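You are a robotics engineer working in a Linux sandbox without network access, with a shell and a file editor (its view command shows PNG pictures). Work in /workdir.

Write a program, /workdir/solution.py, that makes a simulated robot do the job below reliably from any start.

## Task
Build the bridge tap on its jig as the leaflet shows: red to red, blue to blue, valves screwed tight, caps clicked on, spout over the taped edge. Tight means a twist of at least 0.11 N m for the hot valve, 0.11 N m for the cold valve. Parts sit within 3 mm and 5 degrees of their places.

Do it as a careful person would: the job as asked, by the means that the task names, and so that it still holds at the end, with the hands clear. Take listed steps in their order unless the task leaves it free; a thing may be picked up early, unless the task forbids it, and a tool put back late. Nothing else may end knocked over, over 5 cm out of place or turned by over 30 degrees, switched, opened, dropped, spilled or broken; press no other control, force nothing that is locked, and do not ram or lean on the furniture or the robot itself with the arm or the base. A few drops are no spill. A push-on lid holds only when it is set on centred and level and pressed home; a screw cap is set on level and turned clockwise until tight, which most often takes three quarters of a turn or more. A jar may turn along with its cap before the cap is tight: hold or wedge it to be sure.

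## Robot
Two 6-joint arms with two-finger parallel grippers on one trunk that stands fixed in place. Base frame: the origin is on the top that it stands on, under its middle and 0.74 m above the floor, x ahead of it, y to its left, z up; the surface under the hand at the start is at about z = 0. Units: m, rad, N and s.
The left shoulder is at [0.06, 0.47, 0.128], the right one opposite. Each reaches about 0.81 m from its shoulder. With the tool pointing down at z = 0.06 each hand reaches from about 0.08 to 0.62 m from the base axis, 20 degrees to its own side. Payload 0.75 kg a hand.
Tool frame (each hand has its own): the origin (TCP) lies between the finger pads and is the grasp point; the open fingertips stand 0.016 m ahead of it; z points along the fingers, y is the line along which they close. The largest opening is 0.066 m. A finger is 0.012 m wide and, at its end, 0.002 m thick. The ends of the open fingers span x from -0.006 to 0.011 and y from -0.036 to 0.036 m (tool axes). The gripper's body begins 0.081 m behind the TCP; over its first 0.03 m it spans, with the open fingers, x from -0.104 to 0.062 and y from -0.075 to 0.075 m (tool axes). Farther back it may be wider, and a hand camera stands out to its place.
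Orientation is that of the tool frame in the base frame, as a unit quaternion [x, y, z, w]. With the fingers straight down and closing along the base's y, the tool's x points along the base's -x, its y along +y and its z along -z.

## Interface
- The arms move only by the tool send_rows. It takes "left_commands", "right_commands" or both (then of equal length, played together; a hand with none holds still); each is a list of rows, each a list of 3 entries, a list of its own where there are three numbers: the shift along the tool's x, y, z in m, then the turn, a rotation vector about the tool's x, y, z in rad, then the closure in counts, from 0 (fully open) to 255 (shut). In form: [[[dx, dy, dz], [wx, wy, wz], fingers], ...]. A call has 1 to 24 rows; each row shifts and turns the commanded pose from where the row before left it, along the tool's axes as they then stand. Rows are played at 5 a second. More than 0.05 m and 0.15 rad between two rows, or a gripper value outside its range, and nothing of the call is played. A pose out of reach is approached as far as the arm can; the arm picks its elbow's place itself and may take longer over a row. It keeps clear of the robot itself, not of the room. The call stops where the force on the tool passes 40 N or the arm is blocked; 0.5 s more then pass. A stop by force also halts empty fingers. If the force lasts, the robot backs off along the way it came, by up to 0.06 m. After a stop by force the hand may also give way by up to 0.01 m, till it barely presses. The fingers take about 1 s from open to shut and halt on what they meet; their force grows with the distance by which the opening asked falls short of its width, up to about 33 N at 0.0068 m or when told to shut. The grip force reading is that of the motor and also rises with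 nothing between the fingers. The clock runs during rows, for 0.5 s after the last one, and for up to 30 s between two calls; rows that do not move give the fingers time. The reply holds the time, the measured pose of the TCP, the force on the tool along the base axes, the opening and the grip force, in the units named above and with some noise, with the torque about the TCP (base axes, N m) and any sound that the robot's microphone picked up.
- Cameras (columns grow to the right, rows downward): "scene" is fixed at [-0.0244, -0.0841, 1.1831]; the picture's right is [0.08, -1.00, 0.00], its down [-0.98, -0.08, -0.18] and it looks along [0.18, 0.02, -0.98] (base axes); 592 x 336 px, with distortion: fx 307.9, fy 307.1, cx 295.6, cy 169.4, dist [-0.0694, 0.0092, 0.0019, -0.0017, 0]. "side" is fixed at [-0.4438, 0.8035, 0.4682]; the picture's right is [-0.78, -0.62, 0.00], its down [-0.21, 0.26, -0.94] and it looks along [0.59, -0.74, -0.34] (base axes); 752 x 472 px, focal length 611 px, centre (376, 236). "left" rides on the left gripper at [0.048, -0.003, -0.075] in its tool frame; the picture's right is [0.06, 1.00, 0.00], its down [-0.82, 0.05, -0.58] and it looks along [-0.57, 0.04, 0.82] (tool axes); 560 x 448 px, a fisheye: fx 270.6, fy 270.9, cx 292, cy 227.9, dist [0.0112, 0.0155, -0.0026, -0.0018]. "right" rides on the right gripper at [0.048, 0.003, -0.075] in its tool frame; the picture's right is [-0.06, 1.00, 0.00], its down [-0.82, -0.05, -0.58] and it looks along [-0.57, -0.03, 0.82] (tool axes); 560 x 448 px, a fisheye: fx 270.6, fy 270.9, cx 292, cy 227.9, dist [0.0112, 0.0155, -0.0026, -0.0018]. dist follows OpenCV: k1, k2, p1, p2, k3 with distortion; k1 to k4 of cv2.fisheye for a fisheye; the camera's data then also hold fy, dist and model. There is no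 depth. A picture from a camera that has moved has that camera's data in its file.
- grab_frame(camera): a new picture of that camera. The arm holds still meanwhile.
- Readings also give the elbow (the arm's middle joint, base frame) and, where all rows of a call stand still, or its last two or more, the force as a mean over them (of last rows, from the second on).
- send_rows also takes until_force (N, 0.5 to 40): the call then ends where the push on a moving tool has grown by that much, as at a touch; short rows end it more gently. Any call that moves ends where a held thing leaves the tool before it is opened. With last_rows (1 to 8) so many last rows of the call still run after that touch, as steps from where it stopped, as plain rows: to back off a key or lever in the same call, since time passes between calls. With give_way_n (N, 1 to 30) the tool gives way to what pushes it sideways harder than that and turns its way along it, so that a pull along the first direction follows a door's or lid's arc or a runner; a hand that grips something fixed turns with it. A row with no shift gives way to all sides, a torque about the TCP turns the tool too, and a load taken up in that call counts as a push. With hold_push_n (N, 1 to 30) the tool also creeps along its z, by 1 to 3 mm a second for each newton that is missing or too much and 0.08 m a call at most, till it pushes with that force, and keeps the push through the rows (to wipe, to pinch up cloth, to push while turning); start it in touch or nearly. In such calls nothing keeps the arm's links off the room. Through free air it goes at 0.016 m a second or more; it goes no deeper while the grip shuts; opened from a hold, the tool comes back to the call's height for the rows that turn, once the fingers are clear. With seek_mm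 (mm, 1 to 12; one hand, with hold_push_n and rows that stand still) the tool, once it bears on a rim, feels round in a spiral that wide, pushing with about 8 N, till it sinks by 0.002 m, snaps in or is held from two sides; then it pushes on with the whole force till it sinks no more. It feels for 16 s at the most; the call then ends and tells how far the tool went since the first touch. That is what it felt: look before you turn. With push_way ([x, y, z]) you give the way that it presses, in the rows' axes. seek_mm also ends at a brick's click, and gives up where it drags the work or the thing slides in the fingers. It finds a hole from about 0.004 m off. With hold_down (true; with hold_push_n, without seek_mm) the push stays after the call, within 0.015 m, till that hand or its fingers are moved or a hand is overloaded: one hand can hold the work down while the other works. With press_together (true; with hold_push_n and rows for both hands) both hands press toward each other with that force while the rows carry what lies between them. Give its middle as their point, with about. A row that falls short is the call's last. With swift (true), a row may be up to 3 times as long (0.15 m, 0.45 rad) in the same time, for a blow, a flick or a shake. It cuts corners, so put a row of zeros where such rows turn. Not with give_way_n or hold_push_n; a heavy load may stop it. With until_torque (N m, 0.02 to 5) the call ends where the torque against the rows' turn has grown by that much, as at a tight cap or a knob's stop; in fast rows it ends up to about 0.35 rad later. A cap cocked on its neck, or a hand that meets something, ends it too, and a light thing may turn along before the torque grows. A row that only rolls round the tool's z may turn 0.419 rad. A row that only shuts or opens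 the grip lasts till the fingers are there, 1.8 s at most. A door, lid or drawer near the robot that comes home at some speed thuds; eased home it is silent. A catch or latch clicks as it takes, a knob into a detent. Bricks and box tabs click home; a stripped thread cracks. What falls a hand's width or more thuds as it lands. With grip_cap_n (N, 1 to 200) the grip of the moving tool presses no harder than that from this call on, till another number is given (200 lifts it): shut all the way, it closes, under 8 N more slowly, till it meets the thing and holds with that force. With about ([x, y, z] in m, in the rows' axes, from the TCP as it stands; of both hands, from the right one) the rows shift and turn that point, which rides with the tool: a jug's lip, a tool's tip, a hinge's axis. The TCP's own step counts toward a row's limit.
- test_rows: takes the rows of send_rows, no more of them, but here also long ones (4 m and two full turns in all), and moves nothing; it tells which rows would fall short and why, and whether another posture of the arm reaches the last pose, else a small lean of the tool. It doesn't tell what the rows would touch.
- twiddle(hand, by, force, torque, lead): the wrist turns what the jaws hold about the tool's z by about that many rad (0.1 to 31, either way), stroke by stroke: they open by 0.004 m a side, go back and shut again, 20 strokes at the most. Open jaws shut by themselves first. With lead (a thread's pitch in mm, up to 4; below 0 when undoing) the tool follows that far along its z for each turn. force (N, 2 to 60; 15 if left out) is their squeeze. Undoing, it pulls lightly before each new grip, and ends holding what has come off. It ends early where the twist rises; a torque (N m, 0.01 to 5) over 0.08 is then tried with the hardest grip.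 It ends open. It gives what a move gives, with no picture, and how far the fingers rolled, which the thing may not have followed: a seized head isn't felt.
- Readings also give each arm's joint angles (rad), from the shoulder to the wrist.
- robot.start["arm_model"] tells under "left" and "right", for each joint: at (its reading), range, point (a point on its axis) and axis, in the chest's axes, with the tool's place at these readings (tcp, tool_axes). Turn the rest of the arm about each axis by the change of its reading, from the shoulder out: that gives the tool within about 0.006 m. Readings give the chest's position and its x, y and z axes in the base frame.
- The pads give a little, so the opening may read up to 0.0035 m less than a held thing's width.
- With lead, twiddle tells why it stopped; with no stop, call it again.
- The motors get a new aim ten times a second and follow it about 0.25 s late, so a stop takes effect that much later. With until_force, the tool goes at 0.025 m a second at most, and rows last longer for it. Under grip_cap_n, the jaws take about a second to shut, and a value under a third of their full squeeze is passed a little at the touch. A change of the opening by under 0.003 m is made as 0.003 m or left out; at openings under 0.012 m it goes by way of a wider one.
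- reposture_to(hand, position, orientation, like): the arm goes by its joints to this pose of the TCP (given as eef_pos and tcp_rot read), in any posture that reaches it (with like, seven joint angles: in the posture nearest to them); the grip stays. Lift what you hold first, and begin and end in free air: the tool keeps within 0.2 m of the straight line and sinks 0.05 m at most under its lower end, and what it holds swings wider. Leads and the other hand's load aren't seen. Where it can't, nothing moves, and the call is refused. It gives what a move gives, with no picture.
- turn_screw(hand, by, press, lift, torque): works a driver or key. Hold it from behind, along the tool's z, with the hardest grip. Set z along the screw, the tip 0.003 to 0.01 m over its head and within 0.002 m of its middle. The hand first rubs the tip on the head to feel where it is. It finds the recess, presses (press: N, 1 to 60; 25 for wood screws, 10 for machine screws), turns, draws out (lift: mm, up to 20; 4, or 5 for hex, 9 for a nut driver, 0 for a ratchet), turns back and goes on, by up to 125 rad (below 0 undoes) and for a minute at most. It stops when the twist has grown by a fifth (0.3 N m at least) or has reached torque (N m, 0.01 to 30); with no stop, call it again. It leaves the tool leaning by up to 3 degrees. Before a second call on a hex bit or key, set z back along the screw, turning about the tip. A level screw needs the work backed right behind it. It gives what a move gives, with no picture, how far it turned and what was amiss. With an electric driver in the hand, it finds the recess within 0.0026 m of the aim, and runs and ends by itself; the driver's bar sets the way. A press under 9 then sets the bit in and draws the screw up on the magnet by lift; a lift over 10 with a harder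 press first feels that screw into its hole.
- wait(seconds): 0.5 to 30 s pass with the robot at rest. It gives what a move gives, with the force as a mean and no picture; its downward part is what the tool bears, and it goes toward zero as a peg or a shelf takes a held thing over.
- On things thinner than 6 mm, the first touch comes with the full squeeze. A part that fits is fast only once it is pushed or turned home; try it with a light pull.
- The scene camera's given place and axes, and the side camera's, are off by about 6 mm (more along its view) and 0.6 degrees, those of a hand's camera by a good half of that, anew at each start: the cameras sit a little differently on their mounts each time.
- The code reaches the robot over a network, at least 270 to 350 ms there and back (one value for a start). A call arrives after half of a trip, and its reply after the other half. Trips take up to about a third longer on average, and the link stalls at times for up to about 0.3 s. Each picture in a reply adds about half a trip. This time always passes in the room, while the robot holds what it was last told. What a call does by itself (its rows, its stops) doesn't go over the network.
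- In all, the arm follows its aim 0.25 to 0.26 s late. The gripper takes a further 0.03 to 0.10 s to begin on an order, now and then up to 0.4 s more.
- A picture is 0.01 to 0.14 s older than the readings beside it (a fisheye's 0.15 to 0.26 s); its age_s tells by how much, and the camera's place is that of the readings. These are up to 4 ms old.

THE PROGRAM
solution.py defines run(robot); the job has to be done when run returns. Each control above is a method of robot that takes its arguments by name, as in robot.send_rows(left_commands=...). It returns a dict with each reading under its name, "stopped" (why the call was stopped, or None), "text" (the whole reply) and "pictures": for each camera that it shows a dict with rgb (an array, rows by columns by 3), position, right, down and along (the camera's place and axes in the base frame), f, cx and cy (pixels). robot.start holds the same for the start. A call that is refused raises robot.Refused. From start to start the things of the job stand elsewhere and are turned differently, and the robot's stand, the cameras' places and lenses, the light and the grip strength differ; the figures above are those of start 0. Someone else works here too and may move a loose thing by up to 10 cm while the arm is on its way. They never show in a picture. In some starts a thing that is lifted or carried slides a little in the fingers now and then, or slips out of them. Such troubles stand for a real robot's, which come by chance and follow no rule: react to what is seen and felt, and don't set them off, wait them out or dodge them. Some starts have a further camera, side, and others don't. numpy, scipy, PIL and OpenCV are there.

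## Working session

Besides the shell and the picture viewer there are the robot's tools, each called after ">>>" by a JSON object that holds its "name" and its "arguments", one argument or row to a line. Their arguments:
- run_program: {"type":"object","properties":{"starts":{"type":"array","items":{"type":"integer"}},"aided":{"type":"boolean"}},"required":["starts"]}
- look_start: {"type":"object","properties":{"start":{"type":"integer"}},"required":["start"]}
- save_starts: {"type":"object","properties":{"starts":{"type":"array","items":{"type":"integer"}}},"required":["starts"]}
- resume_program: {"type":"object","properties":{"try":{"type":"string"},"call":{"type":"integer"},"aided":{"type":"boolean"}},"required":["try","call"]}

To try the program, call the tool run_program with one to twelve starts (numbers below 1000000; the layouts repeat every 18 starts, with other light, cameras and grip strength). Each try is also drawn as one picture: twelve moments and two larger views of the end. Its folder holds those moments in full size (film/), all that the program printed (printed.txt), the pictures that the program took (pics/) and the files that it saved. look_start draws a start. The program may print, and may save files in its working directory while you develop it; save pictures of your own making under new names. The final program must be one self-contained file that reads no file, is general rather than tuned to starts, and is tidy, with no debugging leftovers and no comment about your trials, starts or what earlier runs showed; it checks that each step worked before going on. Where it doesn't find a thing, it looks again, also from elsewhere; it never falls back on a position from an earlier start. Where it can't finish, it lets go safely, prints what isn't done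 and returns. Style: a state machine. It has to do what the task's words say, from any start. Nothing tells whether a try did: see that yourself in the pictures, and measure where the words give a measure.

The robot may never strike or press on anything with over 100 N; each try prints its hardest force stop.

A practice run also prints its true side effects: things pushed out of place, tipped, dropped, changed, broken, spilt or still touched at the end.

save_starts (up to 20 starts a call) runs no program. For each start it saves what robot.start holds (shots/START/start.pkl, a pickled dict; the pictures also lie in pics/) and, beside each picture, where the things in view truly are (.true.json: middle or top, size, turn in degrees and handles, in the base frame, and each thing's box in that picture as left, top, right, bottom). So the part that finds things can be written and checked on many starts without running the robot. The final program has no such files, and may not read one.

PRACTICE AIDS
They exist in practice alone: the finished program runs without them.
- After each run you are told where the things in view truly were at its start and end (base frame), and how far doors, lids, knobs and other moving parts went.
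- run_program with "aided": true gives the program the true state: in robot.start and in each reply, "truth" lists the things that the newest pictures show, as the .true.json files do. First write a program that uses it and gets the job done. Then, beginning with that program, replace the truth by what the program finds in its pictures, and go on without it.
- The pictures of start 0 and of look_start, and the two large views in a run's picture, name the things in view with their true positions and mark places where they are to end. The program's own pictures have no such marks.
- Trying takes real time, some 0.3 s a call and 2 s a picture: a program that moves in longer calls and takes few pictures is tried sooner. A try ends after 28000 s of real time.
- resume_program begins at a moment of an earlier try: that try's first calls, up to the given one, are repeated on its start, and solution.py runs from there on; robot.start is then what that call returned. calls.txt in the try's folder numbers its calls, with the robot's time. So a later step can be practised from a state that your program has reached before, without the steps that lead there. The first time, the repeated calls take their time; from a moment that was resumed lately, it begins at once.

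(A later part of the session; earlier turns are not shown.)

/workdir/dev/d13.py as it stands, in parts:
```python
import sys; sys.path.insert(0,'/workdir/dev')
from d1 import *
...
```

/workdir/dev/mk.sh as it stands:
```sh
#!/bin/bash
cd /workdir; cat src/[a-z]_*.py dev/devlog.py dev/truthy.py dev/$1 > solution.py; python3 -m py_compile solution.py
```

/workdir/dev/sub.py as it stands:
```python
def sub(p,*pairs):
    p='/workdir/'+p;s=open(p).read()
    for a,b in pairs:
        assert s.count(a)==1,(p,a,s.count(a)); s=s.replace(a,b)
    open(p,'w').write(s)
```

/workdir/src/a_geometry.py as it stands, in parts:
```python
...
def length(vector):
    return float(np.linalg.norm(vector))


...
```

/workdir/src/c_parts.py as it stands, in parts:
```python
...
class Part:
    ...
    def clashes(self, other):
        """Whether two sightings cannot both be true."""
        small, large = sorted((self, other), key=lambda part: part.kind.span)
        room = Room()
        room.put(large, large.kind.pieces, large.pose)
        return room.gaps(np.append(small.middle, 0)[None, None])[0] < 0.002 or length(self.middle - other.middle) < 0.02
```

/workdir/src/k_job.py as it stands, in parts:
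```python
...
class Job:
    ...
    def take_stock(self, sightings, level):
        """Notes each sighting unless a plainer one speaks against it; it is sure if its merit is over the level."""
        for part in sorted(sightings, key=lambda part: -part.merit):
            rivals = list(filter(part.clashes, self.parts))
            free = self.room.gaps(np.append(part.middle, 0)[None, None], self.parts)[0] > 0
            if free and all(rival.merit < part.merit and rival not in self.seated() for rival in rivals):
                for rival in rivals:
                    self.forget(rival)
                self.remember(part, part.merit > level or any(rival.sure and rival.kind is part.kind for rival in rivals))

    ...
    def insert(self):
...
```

```bash
cd /workdir; head -40 /tmp/trace.txt | cut -c1-200
```

```text
[0 t=0] overview:base flange (red)
  #3 SEEN spout None [ 478.5 -374.   116.6] lean 3 merit 1.00 kept sure true 2 mm swan-neck spout tilt 3
  #3 view at [  40.5   76.2 1213.8] 2109 spots 1 kinds 0.0 s
  #3 SEEN tap body None [490.  89.  61.] lean 0 merit 1.00 kept  true 0 mm tap body tilt 0
[3 t=3] calibrate:base flange (red)
jig [338.4   2.4   0. ] [0. 0. 0. 0. 0. 0. 0. 0. 0. 0. 0. 0. 0. 0. 0. 0. 0. 0.] [0. 0. 0. 0. 0. 0. 0. 0. 0. 0. 0. 0. 0. 0. 0. 0. 0. 0.]
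furniture {'jig': (array([338.4,   2.4]), 0), 'parts board': (array([ 468.8, -316.6]), -61), 'leaflet': (array([560.4, 101.2]), 3)}
[36 t=52] examine:base flange (red)
  #38 SEEN tap body None [490.  89.  61.] lean 0 merit 1.10 kept sure true 0 mm tap body tilt 0
[38 t=55] search:base flange (red)
  #42 view at [365.2 369.1 309.8] 285 spots 6 kinds 0.0 s
  #42 SEEN base flange None [335. 305.   8.] lean 0 merit 1.00 ignored  true 0 mm base flange tilt 0
[42 t=63] search:base flange (red)
  #45 view at [ 130.8 -138.3  304.6] 377 spots 6 kinds 0.0 s
  #45 SEEN base flange None [137. 164.   8.] lean 0 merit 1.00 ignored  true 0 mm base flange tilt 0
  #45 SEEN valve shroud None [202.  -94.   11.5] lean 0 merit 1.00 ignored  true 0 mm valve shroud tilt 0
  #45 SEEN valve shroud None [148.  -11.   11.5] lean 0 merit 1.00 ignored  true 0 mm valve shroud tilt 0
  #45 SEEN cross handle None [  10. -168.    8.] lean 0 merit 1.00 ignored  true 0 mm cross handle tilt 0
  #45 SEEN index cap red [ 228. -244.    7.] lean 0 merit 1.00 ignored  true 0 mm red index cap tilt 0
  #45 SEEN valve blue [ 307.  -206.     9.5] lean 90 merit 1.00 ignored  true 0 mm cold valve tilt 90
  #45 SEEN index cap blue [ 168. -248.    7.] lean 0 merit 1.00 ignored  true 0 mm blue index cap tilt 0
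[45 t=69] search:base flange (red)
  #49 view at [ 308.1 -466.7  309.8] 158 spots 6 kinds 0.0 s
  #49 SEEN cross handle None [ 214. -413.    8.] lean 0 merit 1.00 ignored  true 0 mm cross handle tilt 0
[49 t=78] search:base flange (red)
  #53 view at [ 70.5 260.  309.8] 181 spots 6 kinds 0.0 s
  #53 SEEN bearing ring None [305.  234.    4.5] lean 0 merit 1.00 ignored  true 0 mm bearing ring tilt 0
[53 t=85] search:base flange (red)
  #57 view at [ 513.6 -129.8  314.1] 136 spots 6 kinds 0.0 s
  #57 SEEN valve red [ 457.  -129.     9.5] lean 90 merit 1.00 ignored  true 0 mm hot valve tilt 90
[57 t=95] search:base flange (red)
  #59 view at [ 575.9 -428.4  306.4] 81 spots 6 kinds 0.0 s
[59 t=98] search:base flange (red)
  #64 view at [588.9 416.6 313.6] 90 spots 6 kinds 0.0 s
[64 t=110] search:base flange (red)
  #66 view at [471.4 103.3 306.5] 54 spots 6 kinds 0.0 s
[66 t=113] search:base flange (red)
  #70 view at [ 130.  -363.6  309.8] 58 spots 6 kinds 0.0 s
  #70 SEEN valve shroud None [202.  -94.   11.5] lean 0 merit 1.00 ignored  true 0 mm valve shroud tilt 0
  #70 SEEN cross handle None [ 214. -413.    8.] lean 0 merit 1.00 ignored  true 0 mm cross handle tilt 0
```

```bash
cd /workdir; python3 - <<'E'
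import sys; sys.path.insert(0,'/workdir/dev')
from sub import sub
sub('src/k_job.py',('[None, None], self.parts)[0] > 0','[None, None], ["table", *self.parts])[0] > 0'))
E
bash dev/mk.sh aided.py; export OMP_NUM_THREADS=1 OPENBLAS_NUM_THREADS=1; timeout 500 python3 dev/fake.py 12;  grep -A1 "plan:" /tmp/trace.txt | grep -v "^--" | paste - - | cut -c1-120; tail -5 /tmp/trace.txt
(for s in 0 2 4 6 8 10 14 16; do echo "== $s $(timeout 300 python3 dev/fake.py $s | tr '\n' ';')"; done > /tmp/f0 &  for s in 1 3 5 7 9 11 13 15 17; do echo "== $s $(timeout 300 python3 dev/fake.py $s| tr '\n' ';')"; done > /tmp/f1; wait); cat /tmp/f0 /tmp/f1
```

```text
cpu 23
[57 t=95] plan:base flange (red)	  left tilt 0 price 0.1 final True w 50+15
[80 t=119] plan:base flange (blue)	  right tilt 20 price 0.9 final True w 50+15
[105 t=148] plan:tap body	  left tilt 30 price 0.9 final True w 31+15
[126 t=170] plan:valve (red)	  right tilt 65 price 2.5 final True w 21+15
[181 t=241] plan:valve (blue)	  right tilt 55 price 1.2 final True w 21+15
[233 t=303] plan:valve shroud (red)	  left tilt 10 price 0.2 final True w 32+15
[257 t=330] plan:valve shroud (blue)	  right tilt 0 price 0.2 final True w 32+15
[280 t=357] plan:cross handle (red)	  left tilt 20 price 2.1 final True w 21+15
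[304 t=386] plan:cross handle (blue)	  right tilt 10f price 1.8 final True w 21+15
[325 t=409] plan:index cap (red)	  right tilt 30 price 2.5 final True w 19+15
[346 t=436] plan:index cap (blue)	  right tilt 0 price 0.5 final True w 19+15
[366 t=456] plan:bearing ring	  left tilt 10 price 0.4 final True w 31+15
[388 t=482] plan:spout	  right tilt 45 price 2.0 final True w 21+15
  settle 0x [-0.  0.  0.] [-0.  0. -0.] [ 0. -0.  0.]
  foot-seat [ 0. -0.  0.] lean 0.0
[414 t=512] check:spout
  #415 fit assembly 0.80 n=100 sur=0.0 d=[0. 0. 0.] r=[0. 0. 0.]
  CHECK seen [0. 0. 0. 0. 0. 0.] choose TRUTH swan-neck spout [ 476. -374.  116.] [0.017, 0.216] yaw -61.0 tilt 3
== 0 cpu 27;
== 2 base flange (red): the jig, the parts board or the leaflet is not to be seen;base flange (red): the jig, the parts board or the leaflet is not to be seen;base flange (red): the jig, the parts board or the leaflet is not to be seen;base flange (red): the jig, the parts board or the leaflet is not to be seen;base flange (red): the jig, the parts board or the leaflet is not to be seen;base flange (red): the jig, the parts board or the leaflet is not to be seen;base flange (red): the jig, the parts board or the leaflet is not to be seen;Not done: base flange (red), base flange (blue), tap body, valve (red), valve (blue), valve shroud (red), valve shroud (blue), cross handle (red), cross handle (blue), index cap (red), index cap (blue), bearing ring, spout;cpu 38;
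== 4 base flange (red): the jig, the parts board or the leaflet is not to be seen;base flange (red): the jig, the parts board or the leaflet is not to be seen;base flange (red): the jig, the parts board or the leaflet is not to be seen;base flange (red): the jig, the parts board or the leaflet is not to be seen;base flange (red): the jig, the parts board or the leaflet is not to be seen;base flange (red): the jig, the parts board or the leaflet is not to be seen;base flange (red): the jig, the parts board or the leaflet is not to be seen;Not done: base flange (red), base flange (blue), tap body, valve (red), valve (blue), valve shroud (red), valve shroud (blue), cross handle (red), cross handle (blue), index cap (red), index cap (blue), bearing ring, spout;cpu 38;
== 6 base flange (red): the jig, the parts board or the leaflet is not to be seen;base flange (red): the jig, the parts board or the leaflet is not to be seen;base flange (red): the jig, the parts board or the leaflet is not to be seen;base flange (red): the jig, the parts board or the leaflet is not to be seen;base flange (red): the jig, the parts board or the leaflet is not to be seen;base flange (red): the jig, the parts board or the leaflet is not to be seen;base flange (red): the jig, the parts board or the leaflet is not to be seen;Not done: base flange (red), base flange (blue), tap body, valve (red), valve (blue), valve shroud (red), valve shroud (blue), cross handle (red), cross handle (blue), index cap (red), index cap (blue), bearing ring, spout;cpu 37;
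== 8 cpu 29;
== 10 cpu 27;
== 14 base flange (red): the jig, the parts board or the leaflet is not to be seen;base flange (red): the jig, the parts board or the leaflet is not to be seen;base flange (red): the jig, the parts board or the leaflet is not to be seen;base flange (red): the jig, the parts board or the leaflet is not to be seen;base flange (red): the jig, the parts board or the leaflet is not to be seen;base flange (red): the jig, the parts board or the leaflet is not to be seen;base flange (red): the jig, the parts board or the leaflet is not to be seen;Not done: base flange (red), base flange (blue), tap body, valve (red), valve (blue), valve shroud (red), valve shroud (blue), cross handle (red), cross handle (blue), index cap (red), index cap (blue), bearing ring, spout;cpu 40;
== 16 cpu 35;
== 1 cross handle (blue): no hand can bring the cross handle to its place;cpu 30;
== 3 valve (red): the part is not to be seen;valve (red): the part is not to be seen;valve (red): the part is not to be seen;valve (red): the part is not to be seen;valve (red): the part is not to be seen;valve (red): the part is not to be seen;valve (red): the part is not to be seen;Not done: valve (red), valve (blue), valve shroud (red), valve shroud (blue), cross handle (red), cross handle (blue), index cap (red), index cap (blue), bearing ring, spout;cpu 40;
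== 5 cpu 28;
== 7 base flange (red): the jig, the parts board or the leaflet is not to be seen;base flange (red): the jig, the parts board or the leaflet is not to be seen;base flange (red): the jig, the parts board or the leaflet is not to be seen;base flange (red): the jig, the parts board or the leaflet is not to be seen;base flange (red): the jig, the parts board or the leaflet is not to be seen;base flange (red): the jig, the parts board or the leaflet is not to be seen;base flange (red): the jig, the parts board or the leaflet is not to be seen;Not done: base flange (red), base flange (blue), tap body, valve (red), valve (blue), valve shroud (red), valve shroud (blue), cross handle (red), cross handle (blue), index cap (red), index cap (blue), bearing ring, spout;cpu 37;
== 9 base flange (red): the jig, the parts board or the leaflet is not to be seen;base flange (red): the jig, the parts board or the leaflet is not to be seen;base flange (red): the jig, the parts board or the leaflet is not to be seen;base flange (red): the jig, the parts board or the leaflet is not to be seen;base flange (red): the jig, the parts board or the leaflet is not to be seen;base flange (red): the jig, the parts board or the leaflet is not to be seen;base flange (red): the jig, the parts board or the leaflet is not to be seen;Not done: base flange (red), base flange (blue), tap body, valve (red), valve (blue), valve shroud (red), valve shroud (blue), cross handle (red), cross handle (blue), index cap (red), index cap (blue), bearing ring, spout;cpu 40;
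== 11 cpu 29;
== 13 base flange (red): the jig, the parts board or the leaflet is not to be seen;base flange (red): the jig, the parts board or the leaflet is not to be seen;base flange (red): the jig, the parts board or the leaflet is not to be seen;base flange (red): the jig, the parts board or the leaflet is not to be seen;base flange (red): the jig, the parts board or the leaflet is not to be seen;base flange (red): the jig, the parts board or the leaflet is not to be seen;base flange (red): the jig, the parts board or the leaflet is not to be seen;Not done: base flange (red), base flange (blue), tap body, valve (red), valve (blue), valve shroud (red), valve shroud (blue), cross handle (red), cross handle (blue), index cap (red), index cap (blue), bearing ring, spout;cpu 40;
== 15 cpu 27;
== 17 cpu 25;
```

```bash
cd /workdir; python3 - <<'E'
import sys; sys.path.insert(0,'/workdir/dev')
from sub import sub
sub('src/c_parts.py',('[None, None])[0] < 0.002 or length(self.middle - other.middle) < 0.02','[None, None])[0] < 0 or length(self.middle - other.middle) < 0.018'))
E
bash dev/mk.sh aided.py; rm -rf src_015; cp -r src src_015
```

```text
(no output)
```

>>> {"name": "run_program", "arguments": {
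  "starts": [61,63,64,67,68,71,66,57,54,55,56,59],
  "aided": true
}}

```text
start 61: the program ran to its end; ended at 1100 s after 532 calls; force stops 0; side effects: none; picture: runs/015_start61/film.png
truly, at the start (base frame, m): tap body middle [0.025, 0.21, 0.061], turned -72.0 degrees; base flange middle [0.354, 0.161, 0.008], turned 49.0 degrees; valve shroud middle [0.247, 0.16, 0.012], turned 109.0 degrees; cross handle middle [0.229, -0.377, 0.008], turned 107.0 degrees; base flange middle [0.198, 0.264, 0.008], turned -114.0 degrees; valve shroud middle [0.151, -0.03, 0.012], turned -144.0 degrees; cross handle middle [0.387, -0.116, 0.008], turned 171.0 degrees; bearing ring middle [0.422, 0.056, 0.005], turned -44.0 degrees; swan-neck spout middle [0.393, -0.411, 0.116], turned -100.0 degrees; hot valve middle [0.396, -0.208, 0.01], turned -11.0 degrees; red index cap middle [0.192, -0.187, 0.007], turned 93.0 degrees; cold valve middle [0.432, -0.033, 0.01], turned 63.0 degrees; blue index cap middle [0.084, 0.039, 0.007], turned 145.0 degrees; parts board middle [0.42, -0.36, 0.025], turned -99.0 degrees; leaflet middle [0.591, 0.051, 0.133], turned -91.0 degrees
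truly, at the end (base frame, m): tap body middle [0.29, -0.05, 0.107], turned -90.0 degrees; base flange middle [0.29, -0.14, 0.038], turned 108.0 degrees; valve shroud middle [0.29, 0.039, 0.153], turned 94.0 degrees; cross handle middle [0.29, -0.14, 0.172], turned 0.0 degrees; base flange middle [0.29, 0.04, 0.038], turned -114.0 degrees; valve shroud middle [0.29, -0.14, 0.153], turned -161.0 degrees; cross handle middle [0.29, 0.04, 0.172], turned 90.0 degrees; bearing ring middle [0.29, -0.05, 0.136], turned -45.0 degrees; swan-neck spout middle [0.233, -0.051, 0.235], turned -89.0 degrees; hot valve middle [0.29, 0.04, 0.156], turned -56.0 degrees; red index cap middle [0.29, 0.04, 0.187], turned 167.0 degrees; cold valve middle [0.29, -0.14, 0.156], turned 151.0 degrees; blue index cap middle [0.29, -0.14, 0.187], turned 143.0 degrees; parts board middle [0.42, -0.36, 0.025], turned -100.0 degrees
cross handle (red): no hand can bring the cross handle to its place

start 63: the program ran to its end; ended at 1076 s after 503 calls; force stops 0; side effects: none; picture: runs/015_start63/film.png
truly, at the start (base frame, m): tap body middle [0.312, 0.455, 0.061], turned -85.0 degrees; base flange middle [0.091, 0.061, 0.008], turned 21.0 degrees; valve shroud middle [0.353, 0.188, 0.012], turned 109.0 degrees; cross handle middle [0.457, -0.05, 0.008], turned 100.0 degrees; base flange middle [0.451, 0.166, 0.008], turned -58.0 degrees; valve shroud middle [0.189, 0.036, 0.012], turned 102.0 degrees; cross handle middle [0.153, -0.058, 0.008], turned 100.0 degrees; bearing ring middle [0.484, 0.083, 0.005], turned -82.0 degrees; swan-neck spout middle [0.391, -0.324, 0.116], turned -86.0 degrees; hot valve middle [0.425, -0.488, 0.01], turned -107.0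 degrees; red index cap middle [0.274, -0.331, 0.007], turned 141.0 degrees; cold valve middle [0.095, -0.141, 0.01], turned -55.0 degrees; blue index cap middle [0.164, 0.088, 0.007], turned 56.0 degrees; parts board middle [0.405, -0.268, 0.025], turned -86.0 degrees; leaflet middle [0.653, -0.043, 0.133], turned -91.0 degrees
truly, at the end (base frame, m): tap body middle [0.34, 0.0, 0.107], turned -90.0 degrees; base flange middle [0.34, -0.09, 0.038], turned 16.0 degrees; valve shroud middle [0.34, 0.089, 0.153], turned -11.0 degrees; cross handle middle [0.34, 0.09, 0.172], turned -165.0 degrees; base flange middle [0.34, 0.09, 0.038], turned -90.0 degrees; valve shroud middle [0.34, -0.09, 0.153], turned 86.0 degrees; cross handle middle [0.34, -0.09, 0.172], turned 89.0 degrees; bearing ring middle [0.34, 0.0, 0.136], turned -97.0 degrees; swan-neck spout middle [0.283, -0.001, 0.235], turned -89.0 degrees; hot valve middle [0.34, 0.09, 0.156], turned -146.0 degrees; red index cap middle [0.34, 0.09, 0.187], turned -84.0 degrees; cold valve middle [0.34, -0.09, 0.156], turned -80.0 degrees; blue index cap middle [0.34, -0.09, 0.187], turned 41.0 degrees; parts board middle [0.404, -0.268, 0.025], turned -87.0 degrees

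start 64: the program ran to its end; ended at 1520 s after 532 calls; force stops 0; side effects: none; picture: runs/015_start64/film.png
truly, at the start (base frame, m): tap body middle [0.339, 0.333, 0.061], turned -169.0 degrees; base flange middle [0.444, 0.087, 0.008], turned -141.0 degrees; valve shroud middle [0.165, 0.036, 0.012], turned 16.0 degrees; cross handle middle [0.392, -0.002, 0.008], turned -93.0 degrees; base flange middle [0.106, 0.332, 0.008], turned 137.0 degrees; valve shroud middle [0.222, 0.426, 0.012], turned -169.0 degrees; cross handle middle [0.094, -0.256, 0.008], turned -99.0 degrees; bearing ring middle [0.444, 0.197, 0.005], turned -99.0 degrees; swan-neck spout middle [0.333, -0.289, 0.116], turned -92.0 degrees; hot valve middle [0.559, -0.201, 0.01], turned -98.0 degrees; red index cap middle [0.199, -0.233, 0.007], turned 115.0 degrees; cold valve middle [0.443, -0.088, 0.01], turned -156.0 degrees; blue index cap middle [0.141, -0.121, 0.007], turned 158.0 degrees; parts board middle [0.353, -0.235, 0.025], turned -92.0 degrees; leaflet middle [0.611, 0.085, 0.133], turned -91.0 degrees
truly, at the end (base frame, m): tap body middle [0.29, 0.05, 0.107], turned -90.0 degrees; base flange middle [0.29, -0.041, 0.038], turned -157.0 degrees; valve shroud middle [0.165, 0.036, 0.012], turned 16.0 degrees; cross handle middle [0.392, -0.002, 0.008], turned -93.0 degrees; base flange middle [0.29, 0.14, 0.038], turned 151.0 degrees; valve shroud middle [0.222, 0.426, 0.012], turned -169.0 degrees; cross handle middle [0.094, -0.256, 0.008], turned -99.0 degrees; bearing ring middle [0.444, 0.197, 0.005], turned -99.0 degrees; swan-neck spout middle [0.333, -0.289, 0.116], turned -92.0 degrees; hot valve middle [0.438, -0.179, 0.01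], turned 167.0 degrees; red index cap middle [0.199, -0.233, 0.007], turned 115.0 degrees; cold valve middle [0.443, -0.088, 0.01], turned -156.0 degrees; blue index cap middle [0.141, -0.121, 0.007], turned 158.0 degrees; parts board middle [0.353, -0.235, 0.025], turned -92.0 degrees
valve (red): the part is not where it was
valve (red): the right arm did not arrive (stopped in row 8 (right hand): the held thing left the tool; the commanded pose is now the measured one)
valve (red): the part is not to be seen
valve (red): no hand can bring the valve to its place
valve (red): the part is not to be seen
valve (red): the part is not to be seen
valve (red): no hand can bring the valve to its place
Not done: valve (red), valve (blue), valve shroud (red), valve shroud (blue), cross handle (red), cross handle (blue), index cap (red), index cap (blue), bearing ring, spout

start 67: the program ran to its end; ended at 1207 s after 563 calls; force stops 0; side effects: none; picture: runs/015_start67/film.png
truly, at the start (base frame, m): tap body middle [0.387, 0.279, 0.061], turned 125.0 degrees; base flange middle [0.143, 0.351, 0.008], turned -33.0 degrees; valve shroud middle [0.226, 0.271, 0.012], turned -51.0 degrees; cross handle middle [0.44, -0.075, 0.008], turned 74.0 degrees; base flange middle [0.07, 0.126, 0.008], turned 133.0 degrees; valve shroud middle [0.173, 0.037, 0.012], turned 64.0 degrees; cross handle middle [0.222, -0.285, 0.008], turned 17.0 degrees; bearing ring middle [0.484, 0.038, 0.005], turned 153.0 degrees; swan-neck spout middle [0.487, -0.355, 0.116], turned -76.0 degrees; hot valve middle [0.505, -0.131, 0.01], turned -91.0 degrees; red index cap middle [0.244, -0.176, 0.007], turned 49.0 degrees; cold valve middle [0.176, -0.206,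 0.01], turned 8.0 degrees; blue index cap middle [0.253, -0.074, 0.007], turned -48.0 degrees; parts board middle [0.491, -0.297, 0.025], turned -75.0 degrees; leaflet middle [0.635, 0.172, 0.133], turned -94.0 degrees
truly, at the end (base frame, m): tap body middle [0.34, 0.0, 0.107], turned -90.0 degrees; base flange middle [0.34, 0.09, 0.038], turned 36.0 degrees; valve shroud middle [0.341, 0.089, 0.153], turned -62.0 degrees; cross handle middle [0.341, 0.09, 0.172], turned 103.0 degrees; base flange middle [0.34, -0.09, 0.038], turned 104.0 degrees; valve shroud middle [0.341, -0.09, 0.153], turned 47.0 degrees; cross handle middle [0.34, -0.09, 0.172], turned 0.0 degrees; bearing ring middle [0.34, 0.0, 0.136], turned 137.0 degrees; swan-neck spout middle [0.283, -0.001, 0.235], turned -89.0 degrees; hot valve middle [0.34, 0.09, 0.156], turned 154.0 degrees; red index cap middle [0.34, 0.09, 0.187], turned 131.0 degrees; cold valve middle [0.34, -0.09, 0.156], turned -59.0 degrees; blue index cap middle [0.34, -0.09, 0.187], turned -47.0 degrees; parts board middle [0.491, -0.298, 0.025], turned -75.0 degrees

start 68: the program ran to its end; ended at 1147 s after 445 calls; force stops 0; side effects: none; picture: runs/015_start68/film.png
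truly, at the start (base frame, m): tap body middle [0.435, 0.297, 0.061], turned -60.0 degrees; base flange middle [0.221, 0.158, 0.008], turned -86.0 degrees; valve shroud middle [0.225, 0.349, 0.012], turned 131.0 degrees; cross handle middle [0.206, -0.054, 0.008], turned -43.0 degrees; base flange middle [0.418, 0.46, 0.008], turned 129.0 degrees; valve shroud middle [0.061, 0.16, 0.012], turned 153.0 degrees; cross handle middle [0.473, 0.1, 0.008], turned -96.0 degrees; bearing ring middle [0.327, 0.379, 0.005], turned 151.0 degrees; swan-neck spout middle [0.41, -0.25, 0.116], turned -103.0 degrees; hot valve middle [0.486, -0.024, 0.01], turned -155.0 degrees; red index cap middle [0.3, -0.165, 0.007], turned -114.0 degrees; cold valve middle [0.134, -0.086, 0.01], turned -99.0 degrees; blue index cap middle [0.26, -0.35, 0.007], turned -157.0 degrees; parts board middle [0.44, -0.2, 0.025], turned -103.0 degrees; leaflet middle [0.644, 0.221, 0.133], turned -87.0 degrees
truly, at the end (base frame, m): tap body middle [0.34, 0.1, 0.107], turned -90.0 degrees; base flange middle [0.34, 0.01, 0.038], turned -134.0 degrees; valve shroud middle [0.225, 0.349, 0.012], turned 131.0 degrees; cross handle middle [0.206, -0.054, 0.008], turned -43.0 degrees; base flange middle [0.34, 0.19, 0.038], turned 53.0 degrees; valve shroud middle [0.34, 0.19, 0.153], turned -162.0 degrees; cross handle middle [0.473, 0.1, 0.008], turned -96.0 degrees; bearing ring middle [0.327, 0.379, 0.005], turned 151.0 degrees; swan-neck spout middle [0.41, -0.25, 0.116], turned -103.0 degrees; hot valve middle [0.34, 0.19, 0.156], turned -114.0 degrees; red index cap middle [0.3, -0.165, 0.007], turned -114.0 degrees; cold valve middle [0.34, 0.01, 0.156], turned -177.0 degrees; blue index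 cap middle [0.26, -0.35, 0.007], turned -157.0 degrees
valve (blue): the fingers do not find the valve's flats
valve shroud (red): no hand can bring the valve shroud to its place
valve shroud (red): no hand can bring the valve shroud to its place
valve shroud (red): no hand can bring the valve shroud to its place
valve shroud (red): no hand can bring the valve shroud to its place
valve shroud (red): no hand can bring the valve shroud to its place
valve shroud (red): the part is not where it was
valve shroud (blue): the part is not where it was
valve shroud (blue): the part is not where it was
valve shroud (blue): the part is not where it was
valve shroud (blue): the part is not where it was
valve shroud (blue): no hand can bring the valve shroud to its place
valve shroud (blue): no hand can bring the valve shroud to its place
valve shroud (blue): no hand can bring the valve shroud to its place
Not done: valve shroud (blue), cross handle (red), cross handle (blue), index cap (red), index cap (blue), bearing ring, spout

start 71: the program ran to its end; ended at 1178 s after 560 calls; force stops 0; side effects: none; picture: runs/015_start71/film.png
truly, at the start (base frame, m): tap body middle [0.508, 0.344, 0.061], turned 10.0 degrees; base flange middle [0.347, 0.258, 0.008], turned 122.0 degrees; valve shroud middle [0.232, 0.075, 0.012], turned 16.0 degrees; cross handle middle [0.198, -0.174, 0.008], turned -6.0 degrees; base flange middle [0.237, 0.171, 0.008], turned -124.0 degrees; valve shroud middle [0.162, 0.116, 0.012], turned -120.0 degrees; cross handle middle [0.124, -0.342, 0.008], turned 114.0 degrees; bearing ring middle [0.448, 0.081, 0.005], turned -54.0 degrees; swan-neck spout middle [0.458, -0.351, 0.116], turned -124.0 degrees; hot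 valve middle [0.009, -0.117, 0.01], turned 28.0 degrees; red index cap middle [0.454, -0.101, 0.007], turned 140.0 degrees; cold valve middle [0.204, -0.04, 0.01], turned -42.0 degrees; blue index cap middle [0.351, -0.197, 0.007], turned 157.0 degrees; leaflet middle [0.638, 0.054, 0.133], turned -92.0 degrees; parts board middle [0.503, -0.315, 0.025], turned -124.0 degrees
truly, at the end (base frame, m): tap body middle [0.34, 0.0, 0.107], turned -90.0 degrees; base flange middle [0.34, 0.09, 0.038], turned 154.0 degrees; valve shroud middle [0.341, -0.09, 0.153], turned 16.0 degrees; cross handle middle [0.34, 0.089, 0.172], turned 108.0 degrees; base flange middle [0.34, -0.091, 0.038], turned 175.0 degrees; valve shroud middle [0.34, 0.089, 0.153], turned -102.0 degrees; cross handle middle [0.34, -0.09, 0.172], turned 0.0 degrees; bearing ring middle [0.341, -0.001, 0.136], turned -84.0 degrees; swan-neck spout middle [0.283, -0.001, 0.235], turned -90.0 degrees; hot valve middle [0.34, 0.09, 0.156], turned -117.0 degrees; red index cap middle [0.34, 0.09, 0.187], turned 96.0 degrees; cold valve middle [0.34, -0.09, 0.156], turned 163.0 degrees; blue index cap middle [0.34, -0.09, 0.187], turned 156.0 degrees; parts board middle [0.503, -0.315, 0.025], turned -124.0 degrees
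base flange (red): the part is not between the fingers

start 66: the program ran to its end; ended at 1186 s after 564 calls; force stops 0; side effects: none; picture: runs/015_start66/film.png
truly, at the start (base frame, m): tap body middle [0.49, 0.089, 0.061], turned -83.0 degrees; base flange middle [0.137, 0.164, 0.008], turned -68.0 degrees; valve shroud middle [0.202, -0.094, 0.012], turned -16.0 degrees; cross handle middle [0.214, -0.413, 0.008], turned -97.0 degrees; base flange middle [0.335, 0.305, 0.008], turned -103.0 degrees; valve shroud middle [0.148, -0.011, 0.012], turned -102.0 degrees; cross handle middle [0.01, -0.168, 0.008], turned 36.0 degrees; bearing ring middle [0.305, 0.234, 0.005], turned 148.0 degrees; swan-neck spout middle [0.476, -0.374, 0.116], turned -61.0 degrees; hot valve middle [0.457, -0.129, 0.01], turned 103.0 degrees; red index cap middle [0.228, -0.244, 0.007], turned 127.0 degrees; cold valve middle [0.307, -0.206, 0.01], turned -36.0 degrees; blue index cap middle [0.168, -0.247, 0.007], turned -18.0 degrees; parts board middle [0.465, -0.317, 0.025], turned -61.0 degrees
truly, at the end (base frame, m): tap body middle [0.34, 0.0, 0.107], turned -90.0 degrees; base flange middle [0.34, -0.09, 0.038], turned -98.0 degrees; valve shroud middle [0.34, -0.089, 0.153], turned -30.0 degrees; cross handle middle [0.34, -0.089, 0.172], turned 179.0 degrees; base flange middle [0.34, 0.09, 0.038], turned -104.0 degrees; valve shroud middle [0.34, 0.09, 0.153], turned -72.0 degrees; cross handle middle [0.34, 0.09, 0.172], turned 102.0 degrees; bearing ring middle [0.34, 0.001, 0.136], turned 133.0 degrees; swan-neck spout middle [0.283, 0.001, 0.235], turned -91.0 degrees; hot valve middle [0.34, 0.09, 0.156], turned -165.0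 degrees; red index cap middle [0.34, 0.09, 0.187], turned 39.0 degrees; cold valve middle [0.34, -0.09, 0.156], turned -59.0 degrees; blue index cap middle [0.34, -0.09, 0.187], turned -30.0 degrees; parts board middle [0.467, -0.317, 0.025], turned -61.0 degrees
spout: the part does not sit right
spout: the part does not sit right

start 57: the program ran to its end; ended at 1360 s after 611 calls; force stops 0; side effects: none; picture: runs/015_start57/film.png
truly, at the start (base frame, m): tap body middle [0.163, 0.297, 0.061], turned 8.0 degrees; base flange middle [0.433, 0.072, 0.008], turned 41.0 degrees; valve shroud middle [0.293, 0.459, 0.012], turned 138.0 degrees; cross handle middle [0.245, -0.148, 0.008], turned 45.0 degrees; base flange middle [0.35, 0.369, 0.008], turned 18.0 degrees; valve shroud middle [0.091, 0.229, 0.012], turned 157.0 degrees; cross handle middle [0.059, -0.149, 0.008], turned 20.0 degrees; bearing ring middle [0.131, -0.007, 0.005], turned 8.0 degrees; swan-neck spout middle [0.36, -0.239, 0.116], turned -88.0 degrees; hot valve middle [0.119, 0.016, 0.011], turned 110.0 degrees; red index cap middle [0.175, -0.056, 0.007], turned -157.0 degrees; cold valve middle [0.565, -0.22, 0.01], turned 95.0 degrees; blue index cap middle [0.252, -0.306, 0.007], turned 144.0 degrees; parts board middle [0.376, -0.183, 0.025], turned -87.0 degrees; leaflet middle [0.599, 0.083, 0.133], turned -88.0 degrees
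truly, at the end (base frame, m): tap body middle [0.29, 0.1, 0.107], turned -90.0 degrees; base flange middle [0.29, 0.01, 0.038], turned 26.0 degrees; valve shroud middle [0.29, 0.189, 0.153], turned 92.0 degrees; cross handle middle [0.29, 0.19, 0.172], turned 90.0 degrees; base flange middle [0.29, 0.19, 0.038], turned -12.0 degrees; valve shroud middle [0.291, 0.009, 0.153], turned 38.0 degrees; cross handle middle [0.29, 0.01, 0.172], turned 1.0 degrees; bearing ring middle [0.29, 0.1, 0.136], turned -7.0 degrees; swan-neck spout middle [0.233, 0.099, 0.235], turned -89.0 degrees; hot valve middle [0.29, 0.19, 0.156], turned -136.0 degrees; red index cap middle [0.29, 0.19, 0.187], turned -119.0 degrees; cold valve middle [0.29, 0.01, 0.156], turned 98.0 degrees; blue index cap middle [0.29, 0.01, 0.187], turned 89.0 degrees
cross handle (red): the part is not between the fingers
cross handle (blue): the part is not between the fingers

start 54: the program ran to its end; ended at 1457 s after 651 calls; force stops 0; side effects: none; picture: runs/015_start54/film.png
truly, at the start (base frame, m): tap body middle [0.386, 0.35, 0.061], turned -87.0 degrees; base flange middle [0.139, 0.264, 0.008], turned 154.0 degrees; valve shroud middle [0.065, 0.078, 0.012], turned 46.0 degrees; cross handle middle [0.169, -0.023, 0.008], turned 148.0 degrees; base flange middle [0.144, 0.162, 0.008], turned -130.0 degrees; valve shroud middle [0.416, 0.004, 0.012], turned -153.0 degrees; cross handle middle [0.035, -0.281, 0.008], turned -93.0 degrees; bearing ring middle [0.082, 0.352, 0.005], turned -122.0 degrees; swan-neck spout middle [0.23, -0.311, 0.116], turned -97.0 degrees; hot valve middle [0.408, -0.157, 0.01], turned 30.0 degrees; red index cap middle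 [0.455, -0.379, 0.007], turned -109.0 degrees; cold valve middle [0.181, 0.065, 0.01], turned -98.0 degrees; blue index cap middle [0.427, 0.063, 0.007], turned -105.0 degrees; parts board middle [0.255, -0.259, 0.025], turned -97.0 degrees; leaflet middle [0.601, 0.118, 0.133], turned -88.0 degrees
truly, at the end (base frame, m): tap body middle [0.29, 0.05, 0.107], turned -90.0 degrees; base flange middle [0.29, 0.14, 0.038], turned 167.0 degrees; valve shroud middle [0.29, 0.139, 0.153], turned 4.0 degrees; cross handle middle [0.29, 0.139, 0.172], turned 180.0 degrees; base flange middle [0.29, -0.04, 0.038], turned -115.0 degrees; valve shroud middle [0.29, -0.04, 0.153], turned -136.0 degrees; cross handle middle [0.29, -0.04, 0.172], turned 0.0 degrees; bearing ring middle [0.29, 0.049, 0.136], turned 27.0 degrees; swan-neck spout middle [0.233, 0.049, 0.235], turned -89.0 degrees; hot valve middle [0.29, 0.14, 0.156], turned -133.0 degrees; red index cap middle [0.29, 0.14, 0.187], turned -37.0 degrees; cold valve middle [0.29, -0.04, 0.156], turned -177.0 degrees; blue index cap middle [0.29, -0.04, 0.187], turned -125.0 degrees; parts board middle [0.255, -0.259, 0.025], turned -98.0 degrees
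valve shroud (red): the part is not where it was

start 55: the program ran to its end; ended at 1134 s after 542 calls; force stops 0; side effects: none; picture: runs/015_start55/film.png
truly, at the start (base frame, m): tap body middle [0.278, 0.263, 0.061], turned -105.0 degrees; base flange middle [0.094, 0.309, 0.008], turned -166.0 degrees; valve shroud middle [0.379, -0.091, 0.012], turned -111.0 degrees; cross handle middle [0.023, -0.287, 0.008], turned -113.0 degrees; base flange middle [0.11, 0.228, 0.008], turned 43.0 degrees; valve shroud middle [0.403, 0.275, 0.012], turned -37.0 degrees; cross handle middle [0.169, -0.352, 0.008], turned -167.0 degrees; bearing ring middle [0.015, 0.127, 0.005], turned -149.0 degrees; swan-neck spout middle [0.312, -0.395, 0.116], turned -90.0 degrees; hot valve middle [0.367, -0.17, 0.01], turned -177.0 degrees; red index cap middle [0.134, 0.035, 0.007], turned 23.0 degrees; cold valve middle [0.423, -0.485, 0.01], turned 175.0 degrees; blue index cap middle [0.139, -0.287, 0.007], turned 44.0 degrees; parts board middle [0.33, -0.34, 0.025], turned -90.0 degrees; mug middle [0.6, -0.65, 0.048], turned -160.0 degrees; leaflet middle [0.557, -0.021, 0.133], turned -92.0 degrees
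truly, at the end (base frame, m): tap body middle [0.24, -0.05, 0.107], turned -90.0 degrees; base flange middle [0.24, 0.04, 0.038], turned -90.0 degrees; valve shroud middle [0.239, -0.14, 0.153], turned -100.0 degrees; cross handle middle [0.24, 0.04, 0.172], turned 1.0 degrees; base flange middle [0.24, -0.14, 0.038], turned -155.0 degrees; valve shroud middle [0.24, 0.04, 0.153], turned -73.0 degrees; cross handle middle [0.24, -0.14, 0.172], turned -88.0 degrees; bearing ring middle [0.24, -0.05, 0.136], turned 166.0 degrees; swan-neck spout middle [0.183, -0.052, 0.235], turned -88.0 degrees; hot valve middle [0.24, 0.04, 0.156], turned -103.0 degrees; red index cap middle [0.24, 0.04, 0.187], turned -5.0 degrees; cold valve middle [0.24, -0.14, 0.156], turned 176.0 degrees; blue index cap middle [0.24, -0.14, 0.187], turned 177.0 degrees; parts board middle [0.33, -0.34, 0.025], turned -90.0 degrees; mug middle [0.6, -0.65, 0.048], turned -160.0 degrees
valve (blue): the part is not where it was

start 56: the program ran to its end; ended at 1299 s after 602 calls; force stops 0; side effects: none; picture: runs/015_start56/film.png
truly, at the start (base frame, m): tap body middle [0.299, 0.418, 0.061], turned 7.0 degrees; base flange middle [0.149, 0.098, 0.008], turned 16.0 degrees; valve shroud middle [0.393, 0.205, 0.012], turned -146.0 degrees; cross handle middle [0.328, -0.259, 0.008], turned 163.0 degrees; base flange middle [0.228, 0.306, 0.008], turned 111.0 degrees; valve shroud middle [0.473, 0.037, 0.012], turned -166.0 degrees; cross handle middle [0.181, -0.323, 0.008], turned 11.0 degrees; bearing ring middle [0.053, -0.069, 0.005], turned 114.0 degrees; swan-neck spout middle [0.482, -0.342, 0.116], turned -100.0 degrees; hot valve middle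 [0.476, -0.048, 0.01], turned -101.0 degrees; red index cap middle [0.238, 0.014, 0.007], turned -167.0 degrees; cold valve middle [0.236, -0.092, 0.01], turned -114.0 degrees; blue index cap middle [0.2, -0.246, 0.007], turned -78.0 degrees; parts board middle [0.51, -0.291, 0.025], turned -100.0 degrees; leaflet middle [0.637, 0.172, 0.133], turned -98.0 degrees
truly, at the end (base frame, m): tap body middle [0.34, 0.0, 0.107], turned -90.0 degrees; base flange middle [0.34, -0.09, 0.038], turned -13.0 degrees; valve shroud middle [0.341, 0.09, 0.153], turned -131.0 degrees; cross handle middle [0.34, 0.09, 0.172], turned 0.0 degrees; base flange middle [0.34, 0.09, 0.038], turned 112.0 degrees; valve shroud middle [0.34, -0.09, 0.153], turned 164.0 degrees; cross handle middle [0.34, -0.09, 0.172], turned -90.0 degrees; bearing ring middle [0.34, 0.0, 0.136], turned 75.0 degrees; swan-neck spout middle [0.283, 0.0, 0.235], turned -90.0 degrees; hot valve middle [0.34, 0.09, 0.156], turned -149.0 degrees; red index cap middle [0.34, 0.09, 0.187], turned -166.0 degrees; cold valve middle [0.34, -0.09, 0.156], turned 166.0 degrees; blue index cap middle [0.34, -0.09, 0.187], turned -93.0 degrees; parts board middle [0.51, -0.291, 0.025], turned -100.0 degrees
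cross handle (red): the right arm did not arrive (stopped in row 10 (right hand): the held thing left the tool; the commanded pose is now the measured one)

start 59: the program ran to its end; ended at 1299 s after 619 calls; force stops 0; side effects: none; picture: runs/015_start59/film.png
truly, at the start (base frame, m): tap body middle [0.495, 0.411, 0.061], turned 6.0 degrees; base flange middle [0.169, 0.021, 0.008], turned -9.0 degrees; valve shroud middle [0.119, 0.168, 0.012], turned -61.0 degrees; cross handle middle [0.285, -0.265, 0.008], turned -92.0 degrees; base flange middle [0.232, 0.2, 0.008], turned 26.0 degrees; valve shroud middle [0.295, 0.341, 0.012], turned 160.0 degrees; cross handle middle [0.076, -0.196, 0.008], turned -154.0 degrees; bearing ring middle [0.198, 0.092, 0.005], turned -53.0 degrees; swan-neck spout middle [0.395, -0.336, 0.116], turned -94.0 degrees; hot valve middle [0.478, -0.44, 0.01], turned 14.0 degrees; red index cap middle [0.199, -0.288, 0.007], turned 0.0 degrees; cold valve middle [0.237, -0.08, 0.01], turned 32.0 degrees; blue index cap middle [0.442, 0.084, 0.007], turned -135.0 degrees; parts board middle [0.416, -0.282, 0.025], turned -93.0 degrees; leaflet middle [0.654, 0.035, 0.133], turned -92.0 degrees
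truly, at the end (base frame, m): tap body middle [0.34, 0.0, 0.107], turned -90.0 degrees; base flange middle [0.34, -0.09, 0.038], turned -24.0 degrees; valve shroud middle [0.34, -0.089, 0.153], turned -91.0 degrees; cross handle middle [0.34, -0.09, 0.172], turned 92.0 degrees; base flange middle [0.34, 0.09, 0.038], turned 25.0 degrees; valve shroud middle [0.34, 0.089, 0.153], turned 132.0 degrees; cross handle middle [0.34, 0.09, 0.172], turned -170.0 degrees; bearing ring middle [0.34, 0.0, 0.136], turned -53.0 degrees; swan-neck spout middle [0.283, -0.002, 0.235], turned -88.0 degrees; hot valve middle [0.34, 0.09, 0.156], turned -166.0 degrees; red index cap middle [0.34, 0.09, 0.187], turned 124.0 degrees; cold valve middle [0.34, -0.09, 0.156], turned 164.0 degrees; blue index cap middle [0.34, -0.09, 0.187], turned -62.0 degrees; parts board middle [0.416, -0.282, 0.025], turned -94.0 degrees
```

```bash
cd /workdir; grep -H "SEEN" runs/015_*/trace.txt | grep FALSE | grep -v "ignored" | cut -c15-150 | head -70
```

```text
54/trace.txt:  #392 SEEN valve shroud None [203.7  35.4  16.3] lean 85 merit 1.14 kept  FALSE
56/trace.txt:  #52 SEEN valve shroud None [247.3 -58.9  11.5] lean 0 merit 0.51 kept  FALSE
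59/trace.txt:  #4 SEEN tap body None [272.   11.9  61. ] lean 0 merit 0.58 kept  FALSE
61/trace.txt:  #47 SEEN cross handle None [244.6 159.3   8.1] lean 0 merit 0.55 kept  FALSE
63/trace.txt:  #42 SEEN valve blue [559.5 119.    9.5] lean 91 merit 0.60 kept  FALSE
63/trace.txt:  #46 SEEN valve shroud None [95.6 52.5 11.7] lean 0 merit 0.60 kept  FALSE
64/trace.txt:  #3 SEEN tap body None [214.3 404.5  61. ] lean 0 merit 0.51 kept  FALSE
64/trace.txt:  #42 SEEN valve shroud None [444.9  94.   11.5] lean 0 merit 0.70 kept  FALSE
64/trace.txt:  #222 SEEN valve shroud None [ 437.1 -163.6   15.4] lean 88 merit 0.90 kept sure FALSE
64/trace.txt:  #222 SEEN valve shroud None [ 435.2 -203.6   16.3] lean 87 merit 0.84 kept sure FALSE
66/trace.txt:  #3 SEEN tap body None [569.8 134.9  61. ] lean 0 merit 0.55 kept  FALSE
68/trace.txt:  #3 SEEN tap body None [290.2 328.8  61. ] lean 0 merit 0.66 kept  FALSE
68/trace.txt:  #317 SEEN valve shroud None [287.2  32.4  45.2] lean 85 merit 0.90 kept  FALSE
68/trace.txt:  #317 SEEN valve shroud None [292.2 201.5  45.6] lean 83 merit 0.74 kept  FALSE
68/trace.txt:  #317 SEEN valve shroud None [264.1 139.   41.4] lean 0 merit 0.51 kept  FALSE
68/trace.txt:  #336 SEEN valve shroud None [ 84.1 356.4  16.1] lean 88 merit 0.83 kept  FALSE
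68/trace.txt:  #336 SEEN valve shroud None [288.1 240.7  46.2] lean 89 merit 0.78 kept  FALSE
68/trace.txt:  #345 SEEN valve shroud None [291.4 200.7  45.2] lean 80 merit 0.68 kept  FALSE
68/trace.txt:  #345 SEEN valve shroud None [291.6  26.8  46.9] lean 79 merit 0.65 kept  FALSE
68/trace.txt:  #345 SEEN valve shroud None [261.1 137.8  41.5] lean 0 merit 0.63 kept  FALSE
68/trace.txt:  #350 SEEN valve shroud None [290.4 201.3  45.3] lean 75 merit 0.85 kept sure FALSE
68/trace.txt:  #358 SEEN valve shroud None [290.9  18.5  46.9] lean 78 merit 0.85 kept sure FALSE
68/trace.txt:  #396 SEEN valve shroud None [292.   12.2  46. ] lean 88 merit 0.91 kept  FALSE
68/trace.txt:  #396 SEEN valve shroud None [351.6  72.   45.8] lean 85 merit 0.67 kept  FALSE
68/trace.txt:  #398 SEEN valve shroud None [294.1   1.3  46.1] lean 89 merit 0.82 kept sure FALSE
68/trace.txt:  #398 SEEN valve shroud None [290.2  42.6  46.2] lean 91 merit 0.79 kept sure FALSE
68/trace.txt:  #415 SEEN valve shroud None [383.  191.5  46.9] lean 101 merit 0.82 kept sure FALSE
68/trace.txt:  #415 SEEN valve shroud None [334.3 141.8  47. ] lean 90 merit 0.79 kept sure FALSE
68/trace.txt:  #423 SEEN valve shroud None [293.9 182.1  45.9] lean 80 merit 0.85 kept  FALSE
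68/trace.txt:  #423 SEEN valve shroud None [319.2 -94.2  15.7] lean 90 merit 0.66 kept  FALSE
68/trace.txt:  #423 SEEN valve shroud None [329.9  84.8  45.9] lean 91 merit 0.51 kept  FALSE
68/trace.txt:  #433 SEEN valve shroud None [224.2 -99.6  16. ] lean 89 merit 0.77 kept  FALSE
68/trace.txt:  #437 SEEN valve shroud None [294.2 200.2  46.2] lean 90 merit 0.78 kept  FALSE
68/trace.txt:  #443 SEEN valve shroud None [294.1 194.5  45.2] lean 91 merit 0.82 kept sure FALSE
68/trace.txt:  #443 SEEN valve shroud None [290.6 233.9  47.2] lean 92 merit 0.78 kept sure FALSE
68/trace.txt:  #443 SEEN valve shroud None [267.8 205.5  46.2] lean 88 merit 0.66 kept sure FALSE
71/trace.txt:  #4 SEEN tap body None [159.4  93.   61. ] lean 0 merit 0.54 kept  FALSE
```

```bash
cd /workdir; sed -n '/plan:valve (red)/,$p' runs/015_start64/trace.txt | grep -v "view at\|search:" | cut -c1-190 | head -70
```

```text
[189 t=498] plan:valve (red)
  right tilt 45 price 0.6 final True w 21+15
[189 t=498] approach:valve (red)
  #195 fit valve 0.13 n=140 sur=2.6 d=[  7.9 -14.4  -0.8] r=[-0.9  0.1  8. ]
  TROUBLE the part is not where it was
  #199 SEEN valve blue [442.4 -90.9   9.5] lean 92 merit 0.88 ignored  true 3 mm cold valve tilt 90
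  #199 SEEN valve red [ 460.3 -199.2    9.3] lean 91 merit 0.86 kept  true 3 mm hot valve tilt 90
[199 t=523] examine:valve (red)
  #201 fit valve 0.70 n=152 sur=0.2 d=[ 0.2  0.7 -0.2] r=[-0.6  0.4  0.4]
  #201 SEEN valve red [ 460.7 -198.6    9.5] lean 90 merit 1.05 ignored  true 3 mm hot valve tilt 90
  #201 SEEN valve red [ 460.7 -198.3   10. ] lean 91 merit 1.05 kept sure true 2 mm hot valve tilt 90
[201 t=528] plan:valve (red)
  right tilt 65 price 3.2 final True w 21+15
[201 t=528] approach:valve (red)
  #204 fit valve 0.65 n=156 sur=0.2 d=[ 0.2 -0.1  0.4] r=[ 0.   0.3 -0.1]
[204 t=535] grasp:valve (red)
  settle 1x [-0.8 -1.3 -2. ] [ 0.6  0.3 -1.5] [ 0.5  0.2 -0.1]
  settle 5x [-0.6  0.5  1.4] [-0.2  0.3  0.9] [-0.8 -0.4  0.2]
  width 19.9 F [ 1.4  0.8 -1.8]
[214 t=552] bring:valve (red)
  #215 {} ['stopped in row 8 (right hand): the held thing left the tool'] F=[-1.0, 0.0, -1.5] w=0.0 z=0.0652
  TROUBLE the right arm did not arrive (stopped in row 8 (right hand): the held thing left the tool; the commanded pose is now the measured one)
  #220 SEEN valve blue [442.4 -90.6  10. ] lean 91 merit 0.90 kept sure true 3 mm cold valve tilt 90
  #220 SEEN valve red [ 437.8 -182.2    9.3] lean 91 merit 0.60 kept  true 3 mm hot valve tilt 90
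[220 t=564] examine:valve (red)
  #222 fit valve 0.66 n=152 sur=0.3 d=[0.5 0.2 0. ] r=[-0.4  0.4 -1.9]
  #222 SEEN valve red [ 437.3 -181.8    9.5] lean 91 merit 0.87 ignored  true 3 mm hot valve tilt 90
  #222 SEEN valve shroud None [ 437.1 -163.6   15.4] lean 88 merit 0.90 kept sure FALSE
  #222 SEEN valve shroud None [ 435.2 -203.6   16.3] lean 87 merit 0.84 kept sure FALSE
  #225 SEEN valve blue [442.1 -90.2  10.2] lean 91 merit 1.12 kept sure true 2 mm cold valve tilt 90
[314 t=854] choose:valve (red)
  TROUBLE the part is not to be seen
  #320 SEEN valve blue [442.7 -90.8   9.5] lean 90 merit 0.81 ignored  true 3 mm cold valve tilt 90
  #320 SEEN valve red [ 437.5 -182.     9.1] lean 91 merit 0.81 kept  true 3 mm hot valve tilt 90
  #320 SEEN valve red [ 428.  -172.1   31.3] lean 90 merit 0.70 kept  true 12 mm hot valve tilt 90
[320 t=871] examine:valve (red)
  #325 fit valve 0.66 n=165 sur=0.5 d=[-1.1  0.7  0.1] r=[ 1.3  0.9 -0.9]
  #325 SEEN valve red [ 436.  -181.2    8.6] lean 92 merit 0.82 ignored  true 3 mm hot valve tilt 90
  #325 SEEN valve red [ 435.3 -180.5    7.5] lean 92 merit 0.83 kept sure true 3 mm hot valve tilt 90
[325 t=889] plan:valve (red)
  TROUBLE no hand can bring the valve to its place
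[326 t=894] examine:valve (red)
  #328 fit valve 0.37 n=143 sur=2.0 d=[ 20.1 -13.3  -0.6] r=[ 0.  -1.9 -3.7]
  #330 SEEN valve blue [441.9 -90.7   9.5] lean 90 merit 0.97 ignored  true 3 mm cold valve tilt 90
  #330 SEEN valve red [ 437.3 -182.1    9.4] lean 92 merit 0.55 ignored  true 3 mm hot valve tilt 90
  #340 SEEN valve blue [442.1 -90.8   9.7] lean 91 merit 0.96 ignored  true 3 mm cold valve tilt 90
[412 t=1146] choose:valve (red)
  TROUBLE the part is not to be seen
  #416 SEEN valve blue [443.2 -90.    9.3] lean 90 merit 0.88 ignored  true 2 mm cold valve tilt 90
[523 t=1491] choose:valve (red)
  TROUBLE the part is not to be seen
  #527 SEEN valve blue [442.8 -90.    9.9] lean 91 merit 0.86 ignored  true 2 mm cold valve tilt 90
  #527 SEEN valve red [ 438.1 -182.6    9. ] lean 90 merit 0.85 kept  true 4 mm hot valve tilt 90
  #527 SEEN valve red [ 430.5 -170.1   30.8] lean 91 merit 0.71 ignored  true 12 mm hot valve tilt 90
[527 t=1502] examine:valve (red)
  #529 fit valve 0.60 n=147 sur=0.3 d=[-0.1  0.6  0.4] r=[ 0.5  0.8 -0.1]
  #529 SEEN valve red [ 438.  -182.     9.3] lean 90 merit 0.87 kept sure true 3 mm hot valve tilt 90
  #529 SEEN valve red [ 437.8 -181.8    9.7] lean 90 merit 0.88 ignored  true 3 mm hot valve tilt 90
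[529 t=1509] plan:valve (red)
  TROUBLE no hand can bring the valve to its place
```

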